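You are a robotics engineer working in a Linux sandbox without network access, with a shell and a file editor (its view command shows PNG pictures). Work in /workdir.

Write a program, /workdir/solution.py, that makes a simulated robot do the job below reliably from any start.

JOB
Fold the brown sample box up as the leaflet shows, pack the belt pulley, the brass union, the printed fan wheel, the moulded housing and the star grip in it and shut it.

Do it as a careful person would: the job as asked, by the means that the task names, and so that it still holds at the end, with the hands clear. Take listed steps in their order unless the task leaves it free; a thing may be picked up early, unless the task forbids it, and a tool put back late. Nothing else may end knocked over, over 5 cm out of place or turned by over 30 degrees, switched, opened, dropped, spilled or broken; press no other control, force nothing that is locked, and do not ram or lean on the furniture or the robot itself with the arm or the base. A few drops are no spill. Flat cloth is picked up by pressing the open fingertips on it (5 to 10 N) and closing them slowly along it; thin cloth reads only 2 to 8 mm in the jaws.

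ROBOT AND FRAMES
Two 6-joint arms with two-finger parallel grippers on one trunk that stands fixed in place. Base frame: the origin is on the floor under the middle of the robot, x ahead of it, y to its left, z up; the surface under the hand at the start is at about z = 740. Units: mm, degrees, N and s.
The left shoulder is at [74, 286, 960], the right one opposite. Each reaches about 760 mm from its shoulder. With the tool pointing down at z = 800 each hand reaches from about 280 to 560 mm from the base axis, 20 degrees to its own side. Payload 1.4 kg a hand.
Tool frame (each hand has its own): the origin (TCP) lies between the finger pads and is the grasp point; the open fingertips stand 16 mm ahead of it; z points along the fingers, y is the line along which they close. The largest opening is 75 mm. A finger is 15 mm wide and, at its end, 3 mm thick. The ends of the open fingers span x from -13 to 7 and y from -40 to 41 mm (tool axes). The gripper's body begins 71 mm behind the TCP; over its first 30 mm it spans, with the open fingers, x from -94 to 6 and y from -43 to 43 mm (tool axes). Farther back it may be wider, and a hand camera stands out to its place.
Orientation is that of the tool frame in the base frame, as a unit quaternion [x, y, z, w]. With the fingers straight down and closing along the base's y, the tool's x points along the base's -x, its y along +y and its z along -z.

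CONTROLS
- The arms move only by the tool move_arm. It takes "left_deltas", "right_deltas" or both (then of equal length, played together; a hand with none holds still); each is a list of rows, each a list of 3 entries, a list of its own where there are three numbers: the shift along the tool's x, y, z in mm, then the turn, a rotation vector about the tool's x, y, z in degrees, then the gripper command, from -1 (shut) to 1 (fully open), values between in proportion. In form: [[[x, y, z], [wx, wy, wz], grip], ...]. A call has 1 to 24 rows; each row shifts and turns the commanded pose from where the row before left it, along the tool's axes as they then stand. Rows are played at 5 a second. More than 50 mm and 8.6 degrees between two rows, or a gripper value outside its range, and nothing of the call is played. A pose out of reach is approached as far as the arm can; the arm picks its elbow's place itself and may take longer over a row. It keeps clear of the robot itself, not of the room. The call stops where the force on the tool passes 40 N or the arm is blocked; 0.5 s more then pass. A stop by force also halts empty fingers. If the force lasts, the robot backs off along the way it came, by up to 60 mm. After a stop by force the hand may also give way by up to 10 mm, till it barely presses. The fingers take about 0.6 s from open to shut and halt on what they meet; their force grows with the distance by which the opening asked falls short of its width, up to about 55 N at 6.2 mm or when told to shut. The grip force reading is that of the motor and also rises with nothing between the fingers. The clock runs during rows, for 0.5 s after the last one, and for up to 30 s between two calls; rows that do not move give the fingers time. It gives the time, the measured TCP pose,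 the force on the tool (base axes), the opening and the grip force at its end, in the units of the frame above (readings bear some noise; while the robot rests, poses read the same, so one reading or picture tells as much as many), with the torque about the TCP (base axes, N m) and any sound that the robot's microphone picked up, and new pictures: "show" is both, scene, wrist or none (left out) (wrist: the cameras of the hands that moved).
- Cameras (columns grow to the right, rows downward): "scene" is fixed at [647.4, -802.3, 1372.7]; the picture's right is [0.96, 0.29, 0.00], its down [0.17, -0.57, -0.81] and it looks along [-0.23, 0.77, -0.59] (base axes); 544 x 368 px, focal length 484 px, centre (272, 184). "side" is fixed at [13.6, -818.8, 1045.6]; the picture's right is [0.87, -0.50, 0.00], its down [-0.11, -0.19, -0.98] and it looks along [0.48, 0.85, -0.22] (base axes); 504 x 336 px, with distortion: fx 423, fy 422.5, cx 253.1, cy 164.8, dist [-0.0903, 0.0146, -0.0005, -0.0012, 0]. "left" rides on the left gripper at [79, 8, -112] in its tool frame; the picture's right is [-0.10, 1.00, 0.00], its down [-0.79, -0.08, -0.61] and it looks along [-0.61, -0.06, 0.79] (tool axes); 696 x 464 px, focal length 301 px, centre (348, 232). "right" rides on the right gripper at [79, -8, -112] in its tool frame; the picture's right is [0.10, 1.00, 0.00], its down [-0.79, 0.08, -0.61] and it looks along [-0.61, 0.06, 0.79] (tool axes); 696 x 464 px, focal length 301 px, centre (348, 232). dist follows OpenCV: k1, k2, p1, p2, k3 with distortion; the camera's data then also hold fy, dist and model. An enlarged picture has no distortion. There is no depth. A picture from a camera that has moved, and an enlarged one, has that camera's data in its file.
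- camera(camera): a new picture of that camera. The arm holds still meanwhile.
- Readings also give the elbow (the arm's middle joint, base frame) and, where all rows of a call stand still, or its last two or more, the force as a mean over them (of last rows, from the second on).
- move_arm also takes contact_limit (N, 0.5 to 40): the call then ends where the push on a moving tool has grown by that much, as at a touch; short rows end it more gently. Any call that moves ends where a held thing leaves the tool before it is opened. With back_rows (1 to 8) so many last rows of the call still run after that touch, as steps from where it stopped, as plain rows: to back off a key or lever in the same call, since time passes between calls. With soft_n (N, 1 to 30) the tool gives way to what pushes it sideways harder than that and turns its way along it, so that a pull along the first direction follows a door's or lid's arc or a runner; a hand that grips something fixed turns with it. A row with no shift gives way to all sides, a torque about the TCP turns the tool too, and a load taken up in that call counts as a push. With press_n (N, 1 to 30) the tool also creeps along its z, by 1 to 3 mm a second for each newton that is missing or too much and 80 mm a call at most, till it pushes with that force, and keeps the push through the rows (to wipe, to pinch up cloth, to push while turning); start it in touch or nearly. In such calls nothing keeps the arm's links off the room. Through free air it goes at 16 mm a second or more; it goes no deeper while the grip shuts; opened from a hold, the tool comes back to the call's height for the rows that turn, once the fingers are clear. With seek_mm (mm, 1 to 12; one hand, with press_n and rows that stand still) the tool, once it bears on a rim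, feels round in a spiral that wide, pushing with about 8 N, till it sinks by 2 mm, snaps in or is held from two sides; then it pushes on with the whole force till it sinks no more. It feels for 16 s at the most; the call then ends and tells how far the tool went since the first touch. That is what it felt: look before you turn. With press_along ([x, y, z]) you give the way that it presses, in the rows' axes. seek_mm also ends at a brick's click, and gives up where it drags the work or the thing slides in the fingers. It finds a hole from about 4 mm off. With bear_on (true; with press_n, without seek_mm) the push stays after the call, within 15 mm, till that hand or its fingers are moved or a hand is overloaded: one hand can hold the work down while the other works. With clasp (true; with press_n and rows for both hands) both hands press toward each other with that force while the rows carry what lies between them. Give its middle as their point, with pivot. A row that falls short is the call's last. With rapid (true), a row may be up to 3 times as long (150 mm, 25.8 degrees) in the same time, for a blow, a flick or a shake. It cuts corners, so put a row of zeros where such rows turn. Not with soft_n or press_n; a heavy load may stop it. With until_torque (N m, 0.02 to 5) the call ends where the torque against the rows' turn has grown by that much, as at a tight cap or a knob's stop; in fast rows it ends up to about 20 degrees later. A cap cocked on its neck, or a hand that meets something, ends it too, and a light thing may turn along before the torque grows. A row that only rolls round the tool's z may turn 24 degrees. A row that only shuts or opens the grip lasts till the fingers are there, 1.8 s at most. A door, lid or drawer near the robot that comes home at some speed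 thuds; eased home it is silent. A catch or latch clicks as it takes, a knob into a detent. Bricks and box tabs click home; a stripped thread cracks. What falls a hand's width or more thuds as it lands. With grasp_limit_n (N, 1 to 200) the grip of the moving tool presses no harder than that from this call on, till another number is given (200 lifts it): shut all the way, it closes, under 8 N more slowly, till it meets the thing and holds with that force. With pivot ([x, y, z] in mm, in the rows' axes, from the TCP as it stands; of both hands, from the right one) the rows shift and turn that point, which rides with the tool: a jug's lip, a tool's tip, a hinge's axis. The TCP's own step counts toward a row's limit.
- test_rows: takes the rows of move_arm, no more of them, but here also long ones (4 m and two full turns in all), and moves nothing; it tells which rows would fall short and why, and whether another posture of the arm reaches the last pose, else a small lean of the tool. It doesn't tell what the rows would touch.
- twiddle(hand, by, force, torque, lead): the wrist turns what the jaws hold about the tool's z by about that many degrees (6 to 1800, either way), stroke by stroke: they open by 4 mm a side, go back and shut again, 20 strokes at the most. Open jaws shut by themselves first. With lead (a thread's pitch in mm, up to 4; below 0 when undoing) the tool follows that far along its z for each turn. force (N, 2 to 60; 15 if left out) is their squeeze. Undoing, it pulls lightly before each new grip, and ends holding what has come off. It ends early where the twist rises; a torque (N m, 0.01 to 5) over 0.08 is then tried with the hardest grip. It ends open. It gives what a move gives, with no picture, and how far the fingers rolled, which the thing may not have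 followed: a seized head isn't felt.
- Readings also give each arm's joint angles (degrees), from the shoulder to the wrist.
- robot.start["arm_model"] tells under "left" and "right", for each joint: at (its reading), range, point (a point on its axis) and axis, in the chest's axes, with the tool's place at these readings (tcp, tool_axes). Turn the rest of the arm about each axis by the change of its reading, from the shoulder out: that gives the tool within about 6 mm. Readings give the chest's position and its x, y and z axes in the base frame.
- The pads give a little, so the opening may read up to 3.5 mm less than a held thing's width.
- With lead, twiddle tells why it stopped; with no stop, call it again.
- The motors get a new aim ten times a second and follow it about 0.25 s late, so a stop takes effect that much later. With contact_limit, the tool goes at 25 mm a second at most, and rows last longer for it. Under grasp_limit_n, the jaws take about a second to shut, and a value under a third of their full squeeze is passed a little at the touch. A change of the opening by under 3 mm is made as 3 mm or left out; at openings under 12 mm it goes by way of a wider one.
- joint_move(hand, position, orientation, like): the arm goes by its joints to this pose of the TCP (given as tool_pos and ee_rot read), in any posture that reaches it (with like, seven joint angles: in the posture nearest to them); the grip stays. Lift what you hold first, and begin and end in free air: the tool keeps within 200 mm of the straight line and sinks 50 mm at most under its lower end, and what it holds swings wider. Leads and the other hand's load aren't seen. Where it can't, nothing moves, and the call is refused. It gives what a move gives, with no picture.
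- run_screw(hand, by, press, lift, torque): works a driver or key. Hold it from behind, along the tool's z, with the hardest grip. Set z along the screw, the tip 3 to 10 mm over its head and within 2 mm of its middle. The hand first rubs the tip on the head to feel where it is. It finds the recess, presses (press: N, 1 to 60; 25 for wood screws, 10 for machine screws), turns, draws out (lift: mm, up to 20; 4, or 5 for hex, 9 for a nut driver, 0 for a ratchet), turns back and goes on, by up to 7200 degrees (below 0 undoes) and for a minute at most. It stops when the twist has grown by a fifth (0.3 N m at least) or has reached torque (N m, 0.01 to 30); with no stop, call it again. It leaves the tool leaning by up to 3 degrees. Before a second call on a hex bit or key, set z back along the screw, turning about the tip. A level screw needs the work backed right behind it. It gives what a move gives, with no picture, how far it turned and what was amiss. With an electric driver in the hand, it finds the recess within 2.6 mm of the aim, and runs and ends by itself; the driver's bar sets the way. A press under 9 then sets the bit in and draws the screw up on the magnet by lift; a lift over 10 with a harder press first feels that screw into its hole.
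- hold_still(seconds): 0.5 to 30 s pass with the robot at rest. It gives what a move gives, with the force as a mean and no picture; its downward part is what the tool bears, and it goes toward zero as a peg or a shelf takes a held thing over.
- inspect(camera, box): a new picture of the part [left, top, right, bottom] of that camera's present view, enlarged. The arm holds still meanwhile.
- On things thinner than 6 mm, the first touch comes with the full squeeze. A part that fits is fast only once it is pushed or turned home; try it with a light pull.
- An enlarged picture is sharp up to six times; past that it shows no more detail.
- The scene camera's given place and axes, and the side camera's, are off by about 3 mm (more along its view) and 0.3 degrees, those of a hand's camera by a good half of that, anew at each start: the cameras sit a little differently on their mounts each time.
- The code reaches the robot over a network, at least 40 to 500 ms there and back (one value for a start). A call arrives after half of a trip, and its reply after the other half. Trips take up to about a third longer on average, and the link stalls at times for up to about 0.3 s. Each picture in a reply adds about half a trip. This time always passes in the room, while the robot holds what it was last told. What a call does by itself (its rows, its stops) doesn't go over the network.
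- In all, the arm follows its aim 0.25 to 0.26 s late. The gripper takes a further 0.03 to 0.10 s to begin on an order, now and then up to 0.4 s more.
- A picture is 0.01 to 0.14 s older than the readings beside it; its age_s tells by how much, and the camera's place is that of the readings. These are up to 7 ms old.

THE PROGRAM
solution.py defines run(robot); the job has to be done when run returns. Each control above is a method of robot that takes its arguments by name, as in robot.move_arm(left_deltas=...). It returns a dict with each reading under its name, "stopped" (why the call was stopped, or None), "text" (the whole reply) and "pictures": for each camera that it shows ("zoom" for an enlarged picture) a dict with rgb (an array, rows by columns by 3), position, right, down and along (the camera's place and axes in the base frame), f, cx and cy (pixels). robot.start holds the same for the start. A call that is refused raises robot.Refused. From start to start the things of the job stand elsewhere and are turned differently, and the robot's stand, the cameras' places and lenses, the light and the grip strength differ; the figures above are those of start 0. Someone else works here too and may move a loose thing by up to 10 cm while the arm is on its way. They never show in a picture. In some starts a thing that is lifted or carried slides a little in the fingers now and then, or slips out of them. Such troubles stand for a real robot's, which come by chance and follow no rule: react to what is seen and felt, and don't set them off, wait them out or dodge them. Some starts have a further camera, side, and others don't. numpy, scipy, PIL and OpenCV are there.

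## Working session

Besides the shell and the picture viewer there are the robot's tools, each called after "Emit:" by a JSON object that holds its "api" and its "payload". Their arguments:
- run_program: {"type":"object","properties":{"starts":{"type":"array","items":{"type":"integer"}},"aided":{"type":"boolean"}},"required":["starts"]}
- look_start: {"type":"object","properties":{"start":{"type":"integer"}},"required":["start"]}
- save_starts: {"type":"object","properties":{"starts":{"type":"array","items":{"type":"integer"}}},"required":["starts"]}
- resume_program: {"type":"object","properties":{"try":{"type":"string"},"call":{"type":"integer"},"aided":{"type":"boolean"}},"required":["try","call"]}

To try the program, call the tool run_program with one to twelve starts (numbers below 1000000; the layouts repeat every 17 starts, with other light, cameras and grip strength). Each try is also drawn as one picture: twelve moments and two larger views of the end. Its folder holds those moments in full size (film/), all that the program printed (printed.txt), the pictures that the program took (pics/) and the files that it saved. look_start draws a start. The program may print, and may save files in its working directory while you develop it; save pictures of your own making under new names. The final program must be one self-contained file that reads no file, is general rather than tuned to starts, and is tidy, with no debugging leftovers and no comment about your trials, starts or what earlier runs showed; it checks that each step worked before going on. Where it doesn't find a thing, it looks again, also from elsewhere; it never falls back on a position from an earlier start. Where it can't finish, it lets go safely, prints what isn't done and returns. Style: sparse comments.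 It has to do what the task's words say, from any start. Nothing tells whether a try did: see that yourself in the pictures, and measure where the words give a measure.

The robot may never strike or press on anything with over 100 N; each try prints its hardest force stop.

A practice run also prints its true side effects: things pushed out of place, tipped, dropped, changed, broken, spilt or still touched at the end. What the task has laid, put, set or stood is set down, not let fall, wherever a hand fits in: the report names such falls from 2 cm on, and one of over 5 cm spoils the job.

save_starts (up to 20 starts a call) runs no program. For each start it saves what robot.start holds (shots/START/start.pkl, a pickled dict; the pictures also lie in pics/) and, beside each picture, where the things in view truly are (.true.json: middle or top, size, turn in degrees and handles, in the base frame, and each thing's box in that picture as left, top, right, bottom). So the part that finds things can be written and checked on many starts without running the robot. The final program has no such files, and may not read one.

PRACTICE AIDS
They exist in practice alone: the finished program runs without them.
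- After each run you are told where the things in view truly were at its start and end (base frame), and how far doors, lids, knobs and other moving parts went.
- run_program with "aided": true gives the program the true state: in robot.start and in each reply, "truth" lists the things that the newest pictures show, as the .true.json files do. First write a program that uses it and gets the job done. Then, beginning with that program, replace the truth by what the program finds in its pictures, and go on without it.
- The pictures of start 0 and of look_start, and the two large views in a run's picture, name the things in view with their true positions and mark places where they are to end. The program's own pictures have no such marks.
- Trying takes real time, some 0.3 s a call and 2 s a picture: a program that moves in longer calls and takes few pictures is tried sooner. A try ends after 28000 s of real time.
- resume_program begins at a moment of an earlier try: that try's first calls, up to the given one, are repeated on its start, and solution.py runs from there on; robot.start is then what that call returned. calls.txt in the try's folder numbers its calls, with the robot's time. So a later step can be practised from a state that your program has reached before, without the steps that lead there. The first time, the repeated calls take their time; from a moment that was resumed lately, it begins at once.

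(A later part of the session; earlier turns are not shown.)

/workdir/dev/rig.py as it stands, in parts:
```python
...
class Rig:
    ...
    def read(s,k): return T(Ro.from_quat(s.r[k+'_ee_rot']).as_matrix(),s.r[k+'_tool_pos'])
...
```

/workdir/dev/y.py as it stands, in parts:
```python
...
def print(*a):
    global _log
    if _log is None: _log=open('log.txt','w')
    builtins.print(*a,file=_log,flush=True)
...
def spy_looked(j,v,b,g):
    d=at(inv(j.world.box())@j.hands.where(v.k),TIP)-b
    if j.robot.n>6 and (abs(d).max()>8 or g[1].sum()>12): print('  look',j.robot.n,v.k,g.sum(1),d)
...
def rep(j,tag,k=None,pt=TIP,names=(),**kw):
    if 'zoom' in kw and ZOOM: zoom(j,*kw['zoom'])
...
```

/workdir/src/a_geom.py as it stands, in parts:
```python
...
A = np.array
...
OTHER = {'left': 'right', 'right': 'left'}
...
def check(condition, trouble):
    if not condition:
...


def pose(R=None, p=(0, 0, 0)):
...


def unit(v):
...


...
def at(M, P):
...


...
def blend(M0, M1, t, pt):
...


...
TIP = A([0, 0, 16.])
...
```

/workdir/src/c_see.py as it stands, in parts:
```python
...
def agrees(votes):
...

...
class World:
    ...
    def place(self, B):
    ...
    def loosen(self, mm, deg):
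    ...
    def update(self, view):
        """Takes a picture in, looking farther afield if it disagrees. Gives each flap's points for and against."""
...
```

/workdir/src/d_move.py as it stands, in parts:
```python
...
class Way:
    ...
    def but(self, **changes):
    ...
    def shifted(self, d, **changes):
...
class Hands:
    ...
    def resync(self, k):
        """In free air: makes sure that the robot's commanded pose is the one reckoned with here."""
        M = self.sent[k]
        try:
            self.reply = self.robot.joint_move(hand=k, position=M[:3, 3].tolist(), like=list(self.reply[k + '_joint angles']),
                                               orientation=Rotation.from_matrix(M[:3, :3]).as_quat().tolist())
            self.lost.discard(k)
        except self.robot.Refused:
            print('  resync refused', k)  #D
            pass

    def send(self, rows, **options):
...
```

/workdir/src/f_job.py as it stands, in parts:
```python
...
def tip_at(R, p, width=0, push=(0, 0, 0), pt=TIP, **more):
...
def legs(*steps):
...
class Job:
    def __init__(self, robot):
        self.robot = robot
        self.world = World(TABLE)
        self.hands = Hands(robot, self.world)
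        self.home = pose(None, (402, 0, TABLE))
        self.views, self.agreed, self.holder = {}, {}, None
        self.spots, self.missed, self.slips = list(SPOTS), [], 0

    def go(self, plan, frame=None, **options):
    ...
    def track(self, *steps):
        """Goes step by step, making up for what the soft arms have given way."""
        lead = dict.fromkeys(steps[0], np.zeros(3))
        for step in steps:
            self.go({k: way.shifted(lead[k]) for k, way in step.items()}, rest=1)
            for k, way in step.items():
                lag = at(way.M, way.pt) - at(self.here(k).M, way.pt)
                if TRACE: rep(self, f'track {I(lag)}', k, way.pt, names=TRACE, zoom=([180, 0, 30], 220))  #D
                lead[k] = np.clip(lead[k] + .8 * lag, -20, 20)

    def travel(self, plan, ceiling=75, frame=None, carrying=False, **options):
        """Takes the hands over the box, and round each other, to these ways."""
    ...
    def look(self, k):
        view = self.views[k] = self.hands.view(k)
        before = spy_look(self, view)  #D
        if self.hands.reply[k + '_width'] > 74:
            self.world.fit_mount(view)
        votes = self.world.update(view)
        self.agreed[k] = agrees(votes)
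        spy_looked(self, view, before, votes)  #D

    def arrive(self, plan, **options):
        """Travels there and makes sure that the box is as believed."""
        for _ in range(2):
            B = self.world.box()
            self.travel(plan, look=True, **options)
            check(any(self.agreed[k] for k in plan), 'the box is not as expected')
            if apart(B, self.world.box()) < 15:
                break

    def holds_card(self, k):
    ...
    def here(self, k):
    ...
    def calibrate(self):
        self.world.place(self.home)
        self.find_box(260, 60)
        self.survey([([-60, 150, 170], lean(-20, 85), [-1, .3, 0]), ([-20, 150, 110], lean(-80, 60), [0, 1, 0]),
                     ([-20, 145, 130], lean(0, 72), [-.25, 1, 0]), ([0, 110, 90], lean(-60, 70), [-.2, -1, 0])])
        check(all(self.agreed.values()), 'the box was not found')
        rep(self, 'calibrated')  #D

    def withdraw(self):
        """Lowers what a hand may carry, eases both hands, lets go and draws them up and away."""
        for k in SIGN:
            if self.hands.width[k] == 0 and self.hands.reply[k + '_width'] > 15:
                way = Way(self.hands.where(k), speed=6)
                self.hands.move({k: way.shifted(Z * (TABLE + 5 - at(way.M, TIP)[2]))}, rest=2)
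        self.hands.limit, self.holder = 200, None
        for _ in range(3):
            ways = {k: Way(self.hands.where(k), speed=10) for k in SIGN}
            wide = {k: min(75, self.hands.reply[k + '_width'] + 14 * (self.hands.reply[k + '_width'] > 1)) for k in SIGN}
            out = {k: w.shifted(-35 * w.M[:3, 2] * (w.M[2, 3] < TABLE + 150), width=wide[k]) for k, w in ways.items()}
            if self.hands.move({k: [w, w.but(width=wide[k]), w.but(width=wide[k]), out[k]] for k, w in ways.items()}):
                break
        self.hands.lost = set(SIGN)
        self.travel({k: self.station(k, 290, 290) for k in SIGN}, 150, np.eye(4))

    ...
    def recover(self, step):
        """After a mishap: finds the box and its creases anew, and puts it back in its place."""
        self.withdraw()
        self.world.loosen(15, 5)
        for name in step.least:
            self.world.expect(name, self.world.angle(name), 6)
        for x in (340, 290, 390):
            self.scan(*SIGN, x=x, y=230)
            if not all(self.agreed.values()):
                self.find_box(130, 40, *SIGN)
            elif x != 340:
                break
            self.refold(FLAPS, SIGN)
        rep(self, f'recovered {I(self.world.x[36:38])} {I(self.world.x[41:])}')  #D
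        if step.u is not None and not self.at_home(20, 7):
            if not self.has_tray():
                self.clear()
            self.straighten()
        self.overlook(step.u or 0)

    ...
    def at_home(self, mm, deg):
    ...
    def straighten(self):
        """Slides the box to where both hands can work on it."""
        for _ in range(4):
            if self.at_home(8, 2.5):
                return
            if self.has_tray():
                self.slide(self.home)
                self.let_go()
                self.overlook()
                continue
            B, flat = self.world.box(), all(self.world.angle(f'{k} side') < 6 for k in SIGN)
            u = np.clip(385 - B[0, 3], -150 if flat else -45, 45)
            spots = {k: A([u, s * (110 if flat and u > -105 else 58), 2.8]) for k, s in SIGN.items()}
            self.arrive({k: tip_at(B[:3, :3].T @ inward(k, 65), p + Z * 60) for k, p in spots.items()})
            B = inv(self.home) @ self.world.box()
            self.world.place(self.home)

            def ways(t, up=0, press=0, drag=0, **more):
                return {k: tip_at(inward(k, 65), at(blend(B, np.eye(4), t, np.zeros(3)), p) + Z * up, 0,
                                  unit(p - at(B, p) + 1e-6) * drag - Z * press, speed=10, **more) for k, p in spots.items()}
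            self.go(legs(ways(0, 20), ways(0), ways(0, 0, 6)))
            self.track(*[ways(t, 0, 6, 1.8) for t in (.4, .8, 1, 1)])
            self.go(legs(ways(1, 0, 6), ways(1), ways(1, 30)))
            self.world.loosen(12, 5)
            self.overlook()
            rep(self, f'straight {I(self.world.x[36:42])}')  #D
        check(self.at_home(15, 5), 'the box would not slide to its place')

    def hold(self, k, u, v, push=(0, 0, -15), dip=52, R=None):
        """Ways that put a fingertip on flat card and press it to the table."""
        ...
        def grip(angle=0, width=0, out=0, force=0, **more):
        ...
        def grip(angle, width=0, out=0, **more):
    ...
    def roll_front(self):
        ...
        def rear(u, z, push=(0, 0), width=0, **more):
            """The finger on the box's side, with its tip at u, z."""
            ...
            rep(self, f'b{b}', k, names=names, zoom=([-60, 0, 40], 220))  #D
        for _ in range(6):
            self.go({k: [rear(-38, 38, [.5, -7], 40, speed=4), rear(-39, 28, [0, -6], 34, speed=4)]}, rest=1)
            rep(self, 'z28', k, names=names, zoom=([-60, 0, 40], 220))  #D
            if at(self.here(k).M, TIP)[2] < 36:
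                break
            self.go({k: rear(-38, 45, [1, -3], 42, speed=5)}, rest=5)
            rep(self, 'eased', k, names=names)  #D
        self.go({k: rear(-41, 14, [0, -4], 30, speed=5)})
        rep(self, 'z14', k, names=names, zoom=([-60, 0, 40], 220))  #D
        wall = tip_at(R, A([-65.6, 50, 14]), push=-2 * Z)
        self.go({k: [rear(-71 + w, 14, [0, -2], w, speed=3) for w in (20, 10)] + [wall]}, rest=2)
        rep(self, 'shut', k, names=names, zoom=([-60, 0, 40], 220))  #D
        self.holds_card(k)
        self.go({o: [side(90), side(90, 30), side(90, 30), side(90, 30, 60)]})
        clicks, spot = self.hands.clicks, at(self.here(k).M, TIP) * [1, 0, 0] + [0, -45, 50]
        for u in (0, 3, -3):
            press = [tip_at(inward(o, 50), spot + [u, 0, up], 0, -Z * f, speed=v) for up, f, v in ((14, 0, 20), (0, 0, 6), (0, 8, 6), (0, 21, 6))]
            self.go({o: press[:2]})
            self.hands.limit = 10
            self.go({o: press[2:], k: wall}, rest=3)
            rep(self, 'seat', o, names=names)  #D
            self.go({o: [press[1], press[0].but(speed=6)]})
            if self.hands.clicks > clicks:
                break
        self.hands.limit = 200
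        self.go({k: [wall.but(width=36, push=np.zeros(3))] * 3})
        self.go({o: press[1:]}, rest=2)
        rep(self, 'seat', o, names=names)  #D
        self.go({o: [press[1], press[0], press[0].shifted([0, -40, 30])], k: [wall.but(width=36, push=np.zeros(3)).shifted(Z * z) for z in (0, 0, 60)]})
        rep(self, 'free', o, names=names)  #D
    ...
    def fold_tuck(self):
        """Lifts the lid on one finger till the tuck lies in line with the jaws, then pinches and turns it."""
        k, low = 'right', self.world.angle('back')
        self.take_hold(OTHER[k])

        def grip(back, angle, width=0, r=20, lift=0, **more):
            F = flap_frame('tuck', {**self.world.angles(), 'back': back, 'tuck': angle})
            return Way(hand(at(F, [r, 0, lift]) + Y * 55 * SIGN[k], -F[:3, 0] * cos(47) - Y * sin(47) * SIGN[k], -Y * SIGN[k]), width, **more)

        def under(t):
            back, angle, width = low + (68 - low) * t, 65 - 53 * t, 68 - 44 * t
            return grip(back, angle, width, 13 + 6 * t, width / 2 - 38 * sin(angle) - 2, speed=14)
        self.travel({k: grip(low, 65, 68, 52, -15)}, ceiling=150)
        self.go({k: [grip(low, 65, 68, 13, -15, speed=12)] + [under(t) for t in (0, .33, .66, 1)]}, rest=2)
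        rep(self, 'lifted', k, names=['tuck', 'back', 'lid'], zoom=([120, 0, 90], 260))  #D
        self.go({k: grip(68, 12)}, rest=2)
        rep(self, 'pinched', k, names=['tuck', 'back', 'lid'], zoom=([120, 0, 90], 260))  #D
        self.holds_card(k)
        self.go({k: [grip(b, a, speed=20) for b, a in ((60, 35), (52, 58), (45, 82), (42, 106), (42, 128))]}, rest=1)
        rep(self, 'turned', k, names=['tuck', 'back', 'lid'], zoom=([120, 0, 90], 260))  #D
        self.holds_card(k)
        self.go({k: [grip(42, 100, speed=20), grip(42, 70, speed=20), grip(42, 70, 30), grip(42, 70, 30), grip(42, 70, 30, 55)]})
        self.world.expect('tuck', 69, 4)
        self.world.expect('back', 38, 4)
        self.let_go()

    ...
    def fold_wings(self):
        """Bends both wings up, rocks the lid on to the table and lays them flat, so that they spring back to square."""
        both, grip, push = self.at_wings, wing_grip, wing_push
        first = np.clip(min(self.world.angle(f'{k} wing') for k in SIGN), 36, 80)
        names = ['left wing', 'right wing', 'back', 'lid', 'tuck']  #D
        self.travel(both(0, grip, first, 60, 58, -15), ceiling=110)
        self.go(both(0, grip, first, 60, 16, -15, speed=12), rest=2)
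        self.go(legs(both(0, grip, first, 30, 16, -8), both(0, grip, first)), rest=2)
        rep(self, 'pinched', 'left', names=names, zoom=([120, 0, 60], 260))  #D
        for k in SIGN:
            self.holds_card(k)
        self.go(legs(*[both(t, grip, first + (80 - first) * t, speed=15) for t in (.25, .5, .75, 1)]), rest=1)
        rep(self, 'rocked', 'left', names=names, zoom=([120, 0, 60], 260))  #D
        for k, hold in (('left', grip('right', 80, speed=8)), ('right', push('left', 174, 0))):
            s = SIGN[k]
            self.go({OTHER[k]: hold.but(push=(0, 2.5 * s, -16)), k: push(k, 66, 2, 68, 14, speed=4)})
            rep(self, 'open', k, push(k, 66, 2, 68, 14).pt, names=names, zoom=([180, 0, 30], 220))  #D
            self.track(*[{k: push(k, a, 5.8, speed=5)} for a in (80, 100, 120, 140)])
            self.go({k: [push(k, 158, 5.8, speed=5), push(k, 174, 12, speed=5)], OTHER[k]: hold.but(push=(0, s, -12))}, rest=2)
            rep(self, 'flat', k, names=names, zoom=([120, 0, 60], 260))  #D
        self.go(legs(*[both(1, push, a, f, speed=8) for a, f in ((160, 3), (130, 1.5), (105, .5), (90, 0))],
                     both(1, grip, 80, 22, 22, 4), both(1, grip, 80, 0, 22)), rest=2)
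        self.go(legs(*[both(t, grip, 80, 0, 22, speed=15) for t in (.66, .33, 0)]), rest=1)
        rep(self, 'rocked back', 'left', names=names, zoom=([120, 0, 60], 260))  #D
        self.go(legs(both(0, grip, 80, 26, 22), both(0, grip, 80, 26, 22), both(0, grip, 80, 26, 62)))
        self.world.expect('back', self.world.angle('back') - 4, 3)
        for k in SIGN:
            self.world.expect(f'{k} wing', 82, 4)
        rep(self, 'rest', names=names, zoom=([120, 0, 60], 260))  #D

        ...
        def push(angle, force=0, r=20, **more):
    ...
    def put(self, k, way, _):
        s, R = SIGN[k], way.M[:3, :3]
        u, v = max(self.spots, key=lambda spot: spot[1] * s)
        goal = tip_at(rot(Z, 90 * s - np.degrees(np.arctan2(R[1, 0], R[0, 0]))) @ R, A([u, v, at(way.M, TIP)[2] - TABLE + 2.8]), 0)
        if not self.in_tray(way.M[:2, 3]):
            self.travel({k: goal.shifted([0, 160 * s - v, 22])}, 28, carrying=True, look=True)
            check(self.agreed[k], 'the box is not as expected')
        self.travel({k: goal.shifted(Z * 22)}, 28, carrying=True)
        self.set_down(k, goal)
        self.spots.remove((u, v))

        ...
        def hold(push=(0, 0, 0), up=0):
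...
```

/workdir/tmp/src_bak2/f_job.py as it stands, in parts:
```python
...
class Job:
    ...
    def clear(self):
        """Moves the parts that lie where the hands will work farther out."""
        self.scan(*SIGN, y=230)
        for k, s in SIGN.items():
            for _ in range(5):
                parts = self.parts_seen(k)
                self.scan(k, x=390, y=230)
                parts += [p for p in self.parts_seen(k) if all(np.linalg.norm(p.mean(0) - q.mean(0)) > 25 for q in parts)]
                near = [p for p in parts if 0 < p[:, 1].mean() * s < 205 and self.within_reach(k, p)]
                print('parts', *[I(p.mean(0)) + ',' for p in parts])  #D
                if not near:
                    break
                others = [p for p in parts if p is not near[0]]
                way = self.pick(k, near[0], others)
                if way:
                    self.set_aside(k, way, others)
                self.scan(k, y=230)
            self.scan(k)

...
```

View /workdir/tmp/a.png

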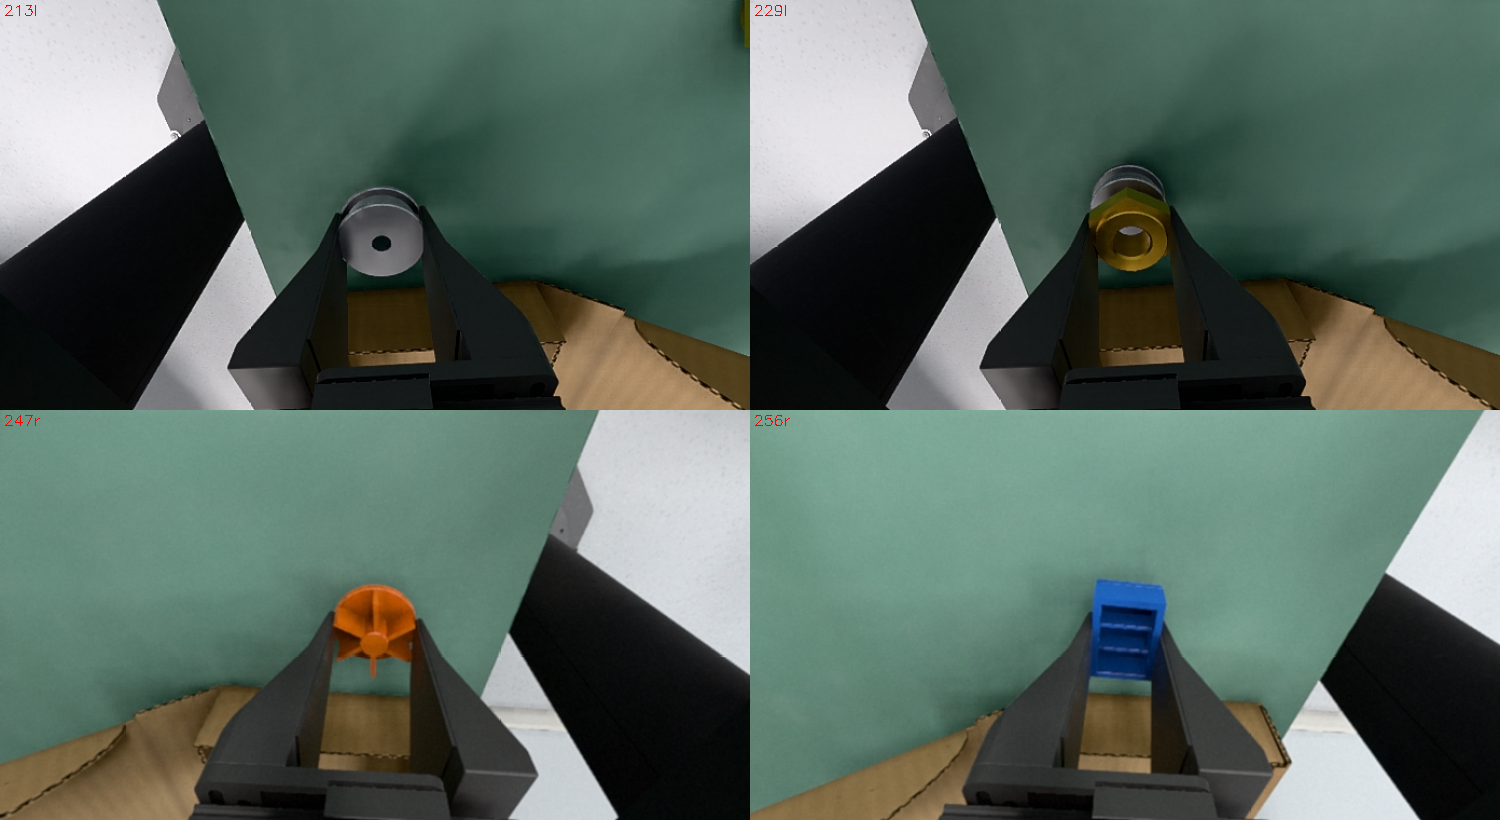

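```bash
cd /workdir && python3 - <<'E'
p='src/f_job.py';s=open(p).read()
def R(a,b):
    global s
    assert s.count(a)==1,(s.count(a),a)
    s=s.replace(a,b)
R("""        self.views, self.agreed, self.holder = {}, {}, None""","""        self.views, self.votes, self.holder = {}, {}, None""")
R("""        votes = self.world.update(view)
        self.agreed[k] = agrees(votes)
        spy_looked(self, view, before, votes)  #D
""","""        self.votes[k] = self.world.update(view)
        spy_looked(self, view, before, self.votes[k])  #D

    def sees_box(self):
        return all(map(agrees, self.votes.values()))
""")
R("check(any(self.agreed[k] for k in plan),","check(any(agrees(self.votes[k]) for k in plan),")
R("check(all(self.agreed.values()), 'the box was not found')","check(self.sees_box(), 'the box was not found')")
R("if not all(self.agreed.values()):","if not self.sees_box():")
R("            check(self.agreed[k], 'the box is not as expected')\n","            hits, misses = self.votes[k].sum(1)\n            check(misses < 15 + hits / 2, 'the box has moved')\n")
R('''        """Goes step by step, making up for what the soft arms have given way."""''','''        """Goes step by step, making up for what the soft arms have given way. Gives the lead that this took."""''')
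R("""                lead[k] = np.clip(lead[k] + .8 * lag, -20, 20)
""","""                lead[k] = np.clip(lead[k] + .8 * lag, -20, 20)
        return lead
""")
# straighten
R("""            self.world.place(self.home)

            def ways(t,""","""            self.world.place(self.home)
            goal = pose(None, X * max(0, -90 - u))

            def ways(t,""")
R("at(blend(B, np.eye(4), t, np.zeros(3)), p) + Z * up, 0,\n                                  unit(p - at(B, p) + 1e-6)","at(blend(B, goal, t, np.zeros(3)), p) + Z * up, 0,\n                                  unit(at(goal, p) - at(B, p) + 1e-6)")
R("""            self.go(legs(ways(1, 0, 6), ways(1), ways(1, 30)))
            self.world.loosen(12, 5)
""","""            self.go(legs(ways(1, 0, 6), ways(1), ways(1, 30)))
            self.world.place(self.home @ goal)
            self.world.loosen(12, 5)
""")
R("for _ in range(4):\n            if self.at_home(8, 2.5):","for _ in range(5):\n            if self.at_home(8, 2.5):")
# withdraw
R("w.shifted(-35 * w.M[:3, 2]","w.shifted(-50 * w.M[:3, 2]")
# roll_front
R("""        self.go({k: rear(-41, 14, [0, -4], 30, speed=5)})
        rep(self, 'z14', k, names=names, zoom=([-60, 0, 40], 220))  #D
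        wall = tip_at(R, A([-65.6, 50, 14]), push=-2 * Z)
        self.go({k: [rear(-71 + w, 14, [0, -2], w, speed=3) for w in (20, 10)] + [wall]}, rest=2)
        rep(self, 'shut', k, names=names, zoom=([-60, 0, 40], 220))  #D
        self.holds_card(k)
""","""        wall = tip_at(R, A([-65.6, 50, 14]), push=-2 * Z)
        for _ in range(3):
            for force in (5, 7.5, 10):
                self.go({k: rear(-41, 14, [0, -force], 30, speed=5)}, rest=1)
                rep(self, 'z14', k, names=names, zoom=([-60, 0, 40], 220))  #D
                if at(self.here(k).M, TIP)[2] < 18:
                    break
            self.go({k: [rear(-71 + w, 14, [0, -2], w, speed=3) for w in (20, 10)] + [wall]}, rest=3)
            rep(self, 'shut', k, names=names, zoom=([-60, 0, 40], 220))  #D
            if self.hands.reply[k + '_width'] < 11:
                break
        self.holds_card(k)
""")
# tuck
R("return grip(back, angle, width, 13 + 6 * t,","return grip(back, angle, width, 4 + 15 * t,")
R("grip(low, 65, 68, 13, -15, speed=12)","grip(low, 65, 68, 4, -15, speed=12)")
# wings
R("""            self.go({OTHER[k]: hold.but(push=(0, 2.5 * s, -16)), k: push(k, 66, 2, 68, 14, speed=4)})
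            rep(self, 'open', k, push(k, 66, 2, 68, 14).pt, names=names, zoom=([180, 0, 30], 220))  #D
            self.track(*[{k: push(k, a, 5.8, speed=5)} for a in (80, 100, 120, 140)])
""","""            self.go({OTHER[k]: hold.but(push=(0, 2.5 * s, -16)), k: push(k, 66, 2, 68, 14, 27, speed=4)})
            rep(self, 'open', k, push(k, 66, 2, 68, 14).pt, names=names, zoom=([180, 0, 30], 220))  #D
            for r in (27, 24, 21):
                lead = self.track(*[{k: push(k, a, 170 / r, r=r, speed=5)} for a in (80, 100, 120, 140)])[k]
                rep(self, f'lead {I(lead)}', k, names=names)  #D
                if lead[1] * s < 14:
                    break
                self.go({k: [push(k, 120, 0, r=55), push(k, 62, 0, 68, 40, 55), push(k, 62, 0, 68, 40, r - 3, speed=8)]})
""")
open(p,'w').write(s)
p='src/d_move.py';s=open(p).read()
R("""        try:
            self.reply = self.robot.joint_move(""","""        with suppress(self.robot.Refused):
            self.reply = self.robot.joint_move(""")
R("""        except self.robot.Refused:
            print('  resync refused', k)  #D
            pass
""","")
open(p,'w').write(s)
E
grep -n agreed src/*.py dev/*.py; dev/b ZOOM=False && python3 dev/fake.py 14 | tail -30; cat dev/fake.py | head -40
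```

```text
layout 14 sim time 809
   right side CLASH 114 box left 4
   wings CLASH 217 box left 2
"""dry run of solution.py against a trivial robot: catches typos and joint limits. args: layouts"""
import sys,pickle,json,glob,numpy as np,os
from scipy.spatial.transform import Rotation as Ro
os.makedirs('/workdir/tmp/dry',exist_ok=True);src=open('/workdir/solution.py').read();os.chdir('/workdir/tmp/dry')
for n in map(int,sys.argv[1:]):
    st=pickle.load(open(f'/workdir/shots/{n}/start.pkl','rb'));tr=[t for f in glob.glob(f'/workdir/shots/{n}/pics/*.true.json') for t in json.load(open(f))['things']]
    G={};exec(src,G);G['FEED']=False;G['DRY']=True
    class R:
        Refused=RuntimeError
        def __init__(s): s.start=dict(st,truth=tr);s.r=dict(st);s.t=0
        def move_arm(s,**k):
            r=dict(s.r,stopped=None,text='')
            for h in('left','right'):
                M=G['pose'](Ro.from_quat(r[h+'_ee_rot']).as_matrix(),r[h+'_tool_pos'])
                for d,w,g in k.get(h+'_deltas',[]): M=M@G['twist'](np.r_[d,w]);r[h+"_width"]=max((g+1)*37.5,30 if k.get("grasp_limit_n",200)==25 else 2)
                r[h+'_tool_pos']=M[:3,3];r[h+'_ee_rot']=Ro.from_matrix(M[:3,:3]).as_quat()
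            s.t+=.7+.2*max(len(k.get(h+'_deltas',[])) for h in('left','right'));r['clock']=s.t;s.r=r;return r
        def camera(s,**k): return st
        def __getattr__(s,n): return lambda **k:s.r
    G['World'].update=lambda s,v:np.array([[50]*len(G['FLAPS']),[0]*len(G['FLAPS'])]);G['World'].refold=lambda *a:0;G['World'].fit_mount=lambda s,v:None
    G['Hands'].joints=lambda s,k:s.aim[k]+G['sag'](k,s.aim[k])
    G["Job"].parts_seen=lambda s,k,oc=0:[np.array([[x+a,y+b] for a,b in((-19,-14),(19,-14),(19,14),(-19,14))],np.float32) for x,y in [t["centre"][:2] for t in {t["name"]:t for t in tr if "box" not in t["name"] and "centre" in t}.values()]][:len(s.spots)]
    G['check']=lambda *a:None
    r=R();G['run'](r);print('layout',n,'sim time',round(r.t));step='';tb=False;seen=set()
    for l in open('log.txt'):
        if l[0]=='#': step=l[2:].rsplit(' ',2)[0]
        tb=tb or 'Traceback' in l or 'File "' in l
        if tb or (step not in os.environ.get('SKIP','').split(',') and ('LIMIT' in l or 'CLASH' in l) and (step,l[:5],l.split()[2]) not in seen): print('  ',step,l.rstrip()[:160]);seen.add((step,l[:5],(l.split()+['']*3)[2]))
```

Emit:
{"api": "run_program", "payload": {"starts": [0,1,2,3,4,5,7,11,13,14,16,31], "aided": true}}

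```text
start 0: the program ran to its end; ended at 613 s after 229 calls; force stops 0; side effects: return box right dust is still touched; picture: runs/069_start0/film.png
truly, at the start (base frame, mm): brown sample box middle [437.0, -69.0, 741.0], turned -60.0 degrees; belt pulley middle [407.0, 176.0, 748.0], turned -90.0 degrees; brown sample box inside top [439.0, -69.0, 743.0], turned -60.0 degrees; brass union middle [494.0, 211.0, 749.0], turned 12.0 degrees; printed fan wheel middle [370.0, -285.0, 749.0], turned -102.0 degrees; moulded housing middle [478.0, -262.0, 748.0], turned 70.0 degrees; star grip middle [419.0, -346.0, 749.0], turned -110.0 degrees; brown sample box left front ear middle [299.0, -17.0, 741.0], turned to -0.0 degrees (shut 90.0, open 0.0); brown sample box inner wall middle [313.0, -140.0, 741.0], turned to 0.0 degrees (shut 90.0, open 0.0); brown sample box right front ear middle [412.0, -215.0, 741.0], turned to -0.0 degrees (shut 90.0, open 0.0); brown sample box wall top middle [335.0, -128.0, 741.0], turned to -0.0 degrees (shut 90.0, open 0.0); brown sample box left side middle [380.0, 30.0, 741.0], turned to 0.0 degrees (shut 90.0, open 0.0); brown sample box front wall middle [357.0, -115.0, 741.0], turned to -0.0 degrees (shut 90.0, open 0.0); brown sample box right side middle [494.0, -169.0, 741.0], turned to 0.0 degrees (shut 90.0, open 0.0); brown sample box left back ear middle [460.0, 75.0, 741.0], turned to 0.0 degrees (shut 90.0, open 0.0); brown sample box back wall middle [517.0, -24.0, 741.0], turned to -0.0 degrees (shut 90.0, open 0.0)
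truly, at the end (base frame, mm): brown sample box middle [335.0, -8.0, 742.0], turned -88.0 degrees; belt pulley middle [408.0, 228.0, 748.0], turned -89.0 degrees; brown sample box inside top [336.0, -7.0, 743.0], turned -88.0 degrees; brass union middle [494.0, 211.0, 749.0], turned 12.0 degrees; printed fan wheel middle [370.0, -285.0, 749.0], turned -102.0 degrees; moulded housing middle [478.0, -262.0, 748.0], turned 70.0 degrees; star grip middle [419.0, -346.0, 749.0], turned -110.0 degrees; brown sample box right lid wing middle [496.0, -100.0, 812.0], turned to 45.0 degrees (shut 90.0, open 0.0); brown sample box left lid wing middle [485.0, 87.0, 816.0], turned to 88.2 degrees (shut 90.0, open 0.0); brown sample box lid middle [496.0, -1.0, 800.0], turned to -0.2 degrees (shut 90.0, open 0.0); brown sample box right back ear middle [404.0, -71.0, 764.0], turned to 88.4 degrees (shut 90.0, open 0.0); brown sample box left back ear middle [398.0, 61.0, 764.0], turned to 88.8 degrees (shut 90.0, open 0.0); brown sample box lid flap middle [548.0, 2.0, 853.0], turned to 63.9 degrees (shut 90.0, open 0.0); brown sample box back wall middle [423.0, -4.0, 754.0], turned to 32.6 degrees (shut 90.0, open 0.0); brown sample box right side middle [339.0, -99.0, 764.0], turned to 90.3 degrees (shut 90.0, open 0.0); brown sample box left side middle [331.0, 84.0, 764.0], turned to 90.4 degrees (shut 90.0, open 0.0)
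truly, parts that move: brown sample box left front ear turns from 90 (shut) to 0 (open) degrees: -0 at the start, -3 to 119.1 on the way, 89.6 at the end; brown sample box inner wall turns from 90 (shut) to 0 (open) degrees: 0 at the start, 0 to 109 on the way, 94.1 at the end; brown sample box right front ear turns from 90 (shut) to 0 (open) degrees: -0 at the start, -1.6 to 113 on the way, 89.6 at the end; brown sample box wall top turns from 90 (shut) to 0 (open) degrees: -0 at the start, -0 to 96.2 on the way, 85 at the end; brown sample box left side turns from 90 (shut) to 0 (open) degrees: 0 at the start, -0.1 to 136 on the way, 90.4 at the end; brown sample box front wall turns from 90 (shut) to 0 (open) degrees: -0 at the start, -0.1 to 90.7 on the way, 89.4 at the end; brown sample box right side turns from 90 (shut) to 0 (open) degrees: 0 at the start, -0.1 to 135.2 on the way, 90.3 at the end; brown sample box left back ear turns from 90 (shut) to 0 (open) degrees: 0 at the start, -3 to 172 on the way, 88.8 at the end

start 1: the program ran to its end; ended at 838 s after 254 calls; force stops 0; side effects: none; picture: runs/069_start1/film.png
truly, at the start (base frame, mm): brown sample box middle [375.0, 114.0, 741.0], turned -85.0 degrees; belt pulley middle [332.0, 293.0, 748.0], turned -83.0 degrees; brown sample box inside top [377.0, 114.0, 743.0], turned -85.0 degrees; brass union middle [472.0, 333.0, 749.0], turned -13.0 degrees; printed fan wheel middle [320.0, -176.0, 749.0], turned -102.0 degrees; moulded housing middle [460.0, -194.0, 748.0], turned 52.0 degrees; star grip middle [368.0, -252.0, 749.0], turned -69.0 degrees; brown sample box front wall middle [284.0, 105.0, 741.0], turned to -0.0 degrees (shut 90.0, open 0.0);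 brown sample box wall top middle [258.0, 102.0, 741.0], turned to -0.0 degrees (shut 90.0, open 0.0); brown sample box inner wall middle [233.0, 100.0, 741.0], turned to 0.0 degrees (shut 90.0, open 0.0); brown sample box left front ear middle [271.0, 218.0, 741.0], turned to -0.0 degrees (shut 90.0, open 0.0); brown sample box right front ear middle [292.0, -9.0, 741.0], turned to -0.0 degrees (shut 90.0, open 0.0); brown sample box left side middle [364.0, 227.0, 741.0], turned to 0.0 degrees (shut 90.0, open 0.0); brown sample box right side middle [386.0, 0.0, 741.0], turned to 0.0 degrees (shut 90.0, open 0.0); brown sample box back wall middle [467.0, 122.0, 741.0], turned to -0.0 degrees (shut 90.0, open 0.0); brown sample box left back ear middle [455.0, 236.0, 741.0], turned to 0.0 degrees (shut 90.0, open 0.0)
truly, at the end (base frame, mm): brown sample box middle [342.0, -2.0, 741.0], turned -89.0 degrees; belt pulley middle [317.0, 52.0, 751.0], turned 150.0 degrees; brown sample box inside top [343.0, -2.0, 743.0], turned -89.0 degrees; brass union middle [369.0, 29.0, 752.0], turned 153.0 degrees; printed fan wheel middle [317.0, -53.0, 752.0], turned 12.0 degrees; moulded housing middle [317.0, -3.0, 751.0], turned 91.0 degrees; star grip middle [371.0, -24.0, 752.0], turned -33.0 degrees; brown sample box right lid wing middle [347.0, -86.0, 770.0], turned to 98.8 degrees (shut 90.0, open 0.0); brown sample box left lid wing middle [345.0, 81.0, 770.0], turned to 103.0 degrees (shut 90.0, open 0.0); brown sample box right side middle [343.0, -94.0, 764.0], turned to 89.5 degrees (shut 90.0, open 0.0); brown sample box left side middle [340.0, 89.0, 764.0], turned to 90.2 degrees (shut 90.0, open 0.0); brown sample box right back ear middle [409.0, -67.0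, 764.0], turned to 89.4 degrees (shut 90.0, open 0.0); brown sample box left back ear middle [407.0, 65.0, 764.0], turned to 89.4 degrees (shut 90.0, open 0.0); brown sample box lid middle [349.0, -2.0, 786.0], turned to 92.9 degrees (shut 90.0, open 0.0); brown sample box right front ear middle [277.0, -66.0, 764.0], turned to 89.6 degrees (shut 90.0, open 0.0); brown sample box left front ear middle [275.0, 60.0, 764.0], turned to 89.6 degrees (shut 90.0, open 0.0)
truly, parts that move: brown sample box front wall turns from 90 (shut) to 0 (open) degrees: -0 at the start, -0.1 to 90.7 on the way, 89.4 at the end; brown sample box wall top turns from 90 (shut) to 0 (open) degrees: -0 at the start, -0.1 to 97.1 on the way, 85.5 at the end; brown sample box inner wall turns from 90 (shut) to 0 (open) degrees: 0 at the start, 0 to 109.5 on the way, 93.6 at the end; brown sample box left front ear turns from 90 (shut) to 0 (open) degrees: -0 at the start, -3 to 115 on the way, 89.6 at the end; brown sample box right front ear turns from 90 (shut) to 0 (open) degrees: -0 at the start, -1.1 to 112.4 on the way, 89.6 at the end; brown sample box left side turns from 90 (shut) to 0 (open) degrees: 0 at the start, -0.1 to 136 on the way, 90.2 at the end; brown sample box right side turns from 90 (shut) to 0 (open) degrees: 0 at the start, -0.1 to 134.8 on the way, 89.5 at the end; brown sample box back wall turns from 90 (shut) to 0 (open) degrees: -0 at the start, -0.7 to 38.4 on the way, 30.4 at the end

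start 2: the program ran to its end; ended at 726 s after 247 calls; force stops 0; side effects: none; picture: runs/069_start2/film.png
truly, at the start (base frame, mm): brown sample box middle [339.0, -88.0, 741.0], turned -63.0 degrees; belt pulley middle [302.0, 163.0, 748.0], turned -105.0 degrees; brown sample box inside top [341.0, -87.0, 743.0], turned -63.0 degrees; brass union middle [423.0, 174.0, 749.0], turned 13.0 degrees; printed fan wheel middle [252.0, -282.0, 749.0], turned -109.0 degrees; moulded housing middle [346.0, -291.0, 748.0], turned 84.0 degrees; star grip middle [339.0, -355.0, 749.0], turned -93.0 degrees; brown sample box left side middle [288.0, 14.0, 741.0], turned to 0.0 degrees (shut 90.0, open 0.0); brown sample box right front ear middle [306.0, -232.0, 741.0], turned to -0.0 degrees (shut 90.0, open 0.0); brown sample box left front ear middle [204.0, -28.0, 741.0], turned to -0.0 degrees (shut 90.0, open 0.0); brown sample box left back ear middle [370.0, 55.0, 741.0], turned to 0.0 degrees (shut 90.0, open 0.0); brown sample box right side middle [390.0, -190.0, 741.0], turned to 0.0 degrees (shut 90.0, open 0.0); brown sample box front wall middle [257.0, -129.0, 741.0], turned to -0.0 degrees (shut 90.0, open 0.0); brown sample box back wall middle [421.0, -47.0, 741.0], turned to -0.0 degrees (shut 90.0, open 0.0); brown sample box wall top middle [234.0, -140.0, 741.0], turned to -0.0 degrees (shut 90.0, open 0.0); brown sample box left lid wing middle [455.0, 86.0, 741.0], turned to 0.0 degrees (shut 90.0, open 0.0)
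truly, at the end (base frame, mm): brown sample box middle [341.0, 0.0, 741.0], turned -87.0 degrees; brown sample box inside top [343.0, 1.0, 743.0], turned -87.0 degrees; brass union middle [364.0, 29.0, 752.0], turned -87.0 degrees; printed fan wheel middle [319.0, -46.0, 752.0], turned 48.0 degrees; moulded housing middle [318.0, 3.0, 751.0], turned -88.0 degrees; star grip middle [373.0, -21.0, 752.0], turned 39.0 degrees; brown sample box right lid wing middle [349.0, -84.0, 770.0], turned to 98.5 degrees (shut 90.0, open 0.0); brown sample box left lid wing middle [341.0, 84.0, 770.0], turned to 103.0 degrees (shut 90.0, open 0.0); brown sample box left side middle [337.0, 92.0, 764.0], turned to 89.5 degrees (shut 90.0, open 0.0); brown sample box right side middle [345.0, -91.0, 764.0], turned to 90.2 degrees (shut 90.0, open 0.0); brown sample box right back ear middle [410.0, -62.0, 764.0], turned to 89.4 degrees (shut 90.0, open 0.0); brown sample box left back ear middle [404.0, 70.0, 764.0], turned to 89.4 degrees (shut 90.0, open 0.0); brown sample box lid middle [348.0, 1.0, 786.0], turned to 93.0 degrees (shut 90.0, open 0.0); brown sample box right front ear middle [278.0, -65.0, 764.0], turned to 89.6 degrees (shut 90.0, open 0.0); brown sample box back wall middle [411.0, 4.0, 764.0], turned to 87.2 degrees (shut 90.0, open 0.0); brown sample box wall top middle [275.0, -3.0, 787.0], turned to 85.8 degrees (shut 90.0, open 0.0)
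truly, parts that move: brown sample box left side turns from 90 (shut) to 0 (open) degrees: 0 at the start, -0.1 to 135.7 on the way, 89.5 at the end; brown sample box right front ear turns from 90 (shut) to 0 (open) degrees: -0 at the start, -2.8 to 113.1 on the way, 89.6 at the end; brown sample box left front ear turns from 90 (shut) to 0 (open) degrees: -0 at the start, -2.5 to 117.2 on the way, 89.6 at the end; brown sample box left back ear turns from 90 (shut) to 0 (open) degrees: 0 at the start, -2.5 to 172 on the way, 89.4 at the end; brown sample box right side turns from 90 (shut) to 0 (open) degrees: 0 at the start, -0.1 to 135.8 on the way, 90.2 at the end; brown sample box front wall turns from 90 (shut) to 0 (open) degrees: -0 at the start, -0.1 to 90.7 on the way, 89.4 at the end; brown sample box back wall turns from 90 (shut) to 0 (open) degrees: -0 at the start, -0.7 to 87.2 on the way, 87.2 at the end; brown sample box wall top turns from 90 (shut) to 0 (open) degrees: -0 at the start, -0 to 97.6 on the way, 85.8 at the end

start 3: the program ran to its end; ended at 803 s after 254 calls; force stops 0; side effects: none; picture: runs/069_start3/film.png
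truly, at the start (base frame, mm): brown sample box middle [409.0, 54.0, 741.0], turned -108.0 degrees; belt pulley middle [294.0, 273.0, 748.0], turned -103.0 degrees; brown sample box inside top [411.0, 53.0, 743.0], turned -108.0 degrees; brass union middle [395.0, 282.0, 749.0], turned 0.0 degrees; printed fan wheel middle [253.0, -198.0, 749.0], turned -80.0 degrees; moulded housing middle [362.0, -197.0, 748.0], turned 54.0 degrees; star grip middle [304.0, -349.0, 749.0], turned -100.0 degrees; brown sample box wall top middle [297.0, 89.0, 741.0], turned to -0.0 degrees (shut 90.0, open 0.0); brown sample box inner wall middle [273.0, 97.0, 741.0], turned to 0.0 degrees (shut 90.0, open 0.0); brown sample box front wall middle [322.0, 81.0, 741.0], turned to -0.0 degrees (shut 90.0, open 0.0); brown sample box left front ear middle [354.0, 191.0, 741.0], turned to -0.0 degrees (shut 90.0, open 0.0); brown sample box right side middle [375.0, -55.0, 741.0], turned to 0.0 degrees (shut 90.0, open 0.0); brown sample box right front ear middle [285.0, -26.0, 741.0], turned to -0.0 degrees (shut 90.0, open 0.0); brown sample box left side middle [444.0, 163.0, 741.0], turned to 0.0 degrees (shut 90.0, open 0.0); brown sample box right back ear middle [462.0, -82.0, 741.0], turned to 0.0 degrees (shut 90.0, open 0.0); brown sample box back wall middle [497.0, 26.0, 741.0], turned to -0.0 degrees (shut 90.0, open 0.0)
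truly, at the end (base frame, mm): brown sample box middle [356.0, -2.0, 741.0], turned -91.0 degrees; belt pulley middle [331.0, 48.0, 751.0], turned 111.0 degrees; brown sample box inside top [357.0, -2.0, 743.0], turned -91.0 degrees; printed fan wheel middle [382.0, -26.0, 752.0], turned 59.0 degrees; moulded housing middle [329.0, 0.0, 751.0], turned 89.0 degrees; star grip middle [328.0, -51.0, 752.0], turned 72.0 degrees; brown sample box right lid wing middle [359.0, -86.0, 768.0], turned to 98.6 degrees (shut 90.0, open 0.0); brown sample box left lid wing middle [362.0, 81.0, 768.0], turned to 102.9 degrees (shut 90.0, open 0.0); brown sample box left side middle [357.0, 89.0, 764.0], turned to 90.7 degrees (shut 90.0, open 0.0); brown sample box right side middle [354.0, -93.0, 764.0], turned to 90.6 degrees (shut 90.0, open 0.0); brown sample box right back ear middle [420.0, -69.0, 764.0], turned to 89.4 degrees (shut 90.0, open 0.0); brown sample box left back ear middle [423.0, 63.0, 764.0], turned to 89.4 degrees (shut 90.0, open 0.0); brown sample box lid middle [363.0, -2.0, 785.0], turned to 94.3 degrees (shut 90.0, open 0.0); brown sample box left front ear middle [291.0, 62.0, 764.0], turned to 89.6 degrees (shut 90.0, open 0.0); brown sample box right front ear middle [289.0, -63.0, 764.0], turned to 89.6 degrees (shut 90.0, open 0.0); brown sample box back wall middle [426.0, -3.0, 764.0], turned to 87.4 degrees (shut 90.0, open 0.0)
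truly, parts that move: brown sample box wall top turns from 90 (shut) to 0 (open) degrees: -0 at the start, -0 to 97 on the way, 84.7 at the end; brown sample box inner wall turns from 90 (shut) to 0 (open) degrees: 0 at the start, 0 to 109.4 on the way, 94.3 at the end; brown sample box front wall turns from 90 (shut) to 0 (open) degrees: -0 at the start, -0.1 to 90.7 on the way, 89.4 at the end; brown sample box left front ear turns from 90 (shut) to 0 (open) degrees: -0 at the start, -3.7 to 116.4 on the way, 89.6 at the end; brown sample box right side turns from 90 (shut) to 0 (open) degrees: 0 at the start, -0.1 to 136.3 on the way, 90.6 at the end; brown sample box right front ear turns from 90 (shut) to 0 (open) degrees: -0 at the start, -3.8 to 113.4 on the way, 89.6 at the end; brown sample box left side turns from 90 (shut) to 0 (open) degrees: 0 at the start, -0.1 to 136.3 on the way, 90.7 at the end; brown sample box right back ear turns from 90 (shut) to 0 (open) degrees: 0 at the start, -3.7 to 172 on the way, 89.4 at the end

start 4: the program ran to its end; ended at 801 s after 233 calls; force stops 0; side effects: none; picture: runs/069_start4/film.png
truly, at the start (base frame, mm): brown sample box middle [415.0, -12.0, 741.0], turned -87.0 degrees; belt pulley middle [312.0, 252.0, 748.0], turned -93.0 degrees; brown sample box inside top [417.0, -12.0, 743.0], turned -87.0 degrees; brass union middle [420.0, 229.0, 749.0], turned -16.0 degrees; printed fan wheel middle [243.0, -194.0, 749.0], turned -96.0 degrees; moulded housing middle [393.0, -239.0, 748.0], turned 61.0 degrees; star grip middle [308.0, -313.0, 749.0], turned -71.0 degrees; brown sample box left front ear middle [314.0, 96.0, 741.0], turned to -0.0 degrees (shut 90.0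, open 0.0); brown sample box left side middle [408.0, 102.0, 741.0], turned to 0.0 degrees (shut 90.0, open 0.0); brown sample box front wall middle [324.0, -18.0, 741.0], turned to -0.0 degrees (shut 90.0, open 0.0); brown sample box wall top middle [298.0, -20.0, 741.0], turned to -0.0 degrees (shut 90.0, open 0.0); brown sample box inner wall middle [272.0, -21.0, 741.0], turned to 0.0 degrees (shut 90.0, open 0.0); brown sample box right front ear middle [328.0, -132.0, 741.0], turned to -0.0 degrees (shut 90.0, open 0.0); brown sample box left back ear middle [499.0, 107.0, 741.0], turned to 0.0 degrees (shut 90.0, open 0.0); brown sample box back wall middle [507.0, -7.0, 741.0], turned to -0.0 degrees (shut 90.0, open 0.0); brown sample box right side middle [422.0, -126.0, 741.0], turned to 0.0 degrees (shut 90.0, open 0.0)
truly, at the end (base frame, mm): brown sample box middle [344.0, 5.0, 741.0], turned -90.0 degrees; belt pulley middle [326.0, 57.0, 751.0], turned 142.0 degrees; brown sample box inside top [346.0, 5.0, 743.0], turned -90.0 degrees; brass union middle [375.0, 36.0, 752.0], turned -87.0 degrees; printed fan wheel middle [372.0, -18.0, 752.0], turned 10.0 degrees; moulded housing middle [318.0, 5.0, 751.0], turned 90.0 degrees; star grip middle [322.0, -46.0, 752.0], turned 108.0 degrees; brown sample box right lid wing middle [349.0, -79.0, 769.0], turned to 98.7 degrees (shut 90.0, open 0.0); brown sample box left lid wing middle [348.0, 88.0, 769.0], turned to 102.9 degrees (shut 90.0, open 0.0); brown sample box right side middle [345.0, -86.0, 764.0], turned to 90.2 degrees (shut 90.0, open 0.0); brown sample box left side middle [344.0, 97.0, 764.0], turned to 90.0 degrees (shut 90.0, open 0.0); brown sample box right back ear middle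 [410.0, -60.0, 764.0], turned to 89.4 degrees (shut 90.0, open 0.0); brown sample box left back ear middle [410.0, 72.0, 764.0], turned to 89.4 degrees (shut 90.0, open 0.0); brown sample box lid middle [351.0, 5.0, 786.0], turned to 93.3 degrees (shut 90.0, open 0.0); brown sample box right front ear middle [278.0, -58.0, 764.0], turned to 89.6 degrees (shut 90.0, open 0.0); brown sample box left front ear middle [278.0, 68.0, 764.0], turned to 89.6 degrees (shut 90.0, open 0.0)
truly, parts that move: brown sample box left front ear turns from 90 (shut) to 0 (open) degrees: -0 at the start, -5.5 to 112.8 on the way, 89.6 at the end; brown sample box left side turns from 90 (shut) to 0 (open) degrees: 0 at the start, -0.1 to 137.3 on the way, 90 at the end; brown sample box front wall turns from 90 (shut) to 0 (open) degrees: -0 at the start, -0.1 to 90.7 on the way, 89.4 at the end; brown sample box wall top turns from 90 (shut) to 0 (open) degrees: -0 at the start, -0 to 97.4 on the way, 86.4 at the end; brown sample box inner wall turns from 90 (shut) to 0 (open) degrees: 0 at the start, 0 to 109.8 on the way, 92.6 at the end; brown sample box right front ear turns from 90 (shut) to 0 (open) degrees: -0 at the start, -2.3 to 113.9 on the way, 89.6 at the end; brown sample box left back ear turns from 90 (shut) to 0 (open) degrees: 0 at the start, -5.5 to 172 on the way, 89.4 at the end; brown sample box back wall turns from 90 (shut) to 0 (open) degrees: -0 at the start, -0.8 to 39.8 on the way, 28.9 at the end

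start 5: the program ran to its end; ended at 757 s after 253 calls; force stops 0; side effects: none; picture: runs/069_start5/film.png
truly, at the start (base frame, mm): brown sample box middle [279.0, 120.0, 741.0], turned -80.0 degrees; belt pulley middle [248.0, 306.0, 748.0], turned -101.0 degrees; brown sample box inside top [280.0, 120.0, 743.0], turned -80.0 degrees; brass union middle [384.0, 323.0, 749.0], turned 8.0 degrees; printed fan wheel middle [255.0, -187.0, 749.0], turned -70.0 degrees; moulded housing middle [353.0, -193.0, 748.0], turned 71.0 degrees; star grip middle [307.0, -301.0, 749.0], turned -94.0 degrees; brown sample box back wall middle [369.0, 136.0, 741.0], turned to -0.0 degrees (shut 90.0, open 0.0); brown sample box left back ear middle [349.0, 248.0, 741.0], turned to 0.0 degrees (shut 90.0, open 0.0); brown sample box lid middle [454.0, 150.0, 741.0], turned to -0.0 degrees (shut 90.0, open 0.0); brown sample box left lid wing middle [439.0, 253.0, 741.0], turned to 0.0 degrees (shut 90.0, open 0.0); brown sample box left side middle [259.0, 232.0, 741.0], turned to 0.0 degrees (shut 90.0, open 0.0); brown sample box right back ear middle [388.0, 23.0, 741.0], turned to 0.0 degrees (shut 90.0, open 0.0); brown sample box right side middle [298.0, 7.0, 741.0], turned to 0.0 degrees (shut 90.0, open 0.0); brown sample box right lid wing middle [475.0, 49.0, 741.0], turned to 0.0 degrees (shut 90.0, open 0.0); brown sample box right front ear middle [205.0, -9.0, 741.0], turned to -0.0 degrees (shut 90.0, open 0.0)
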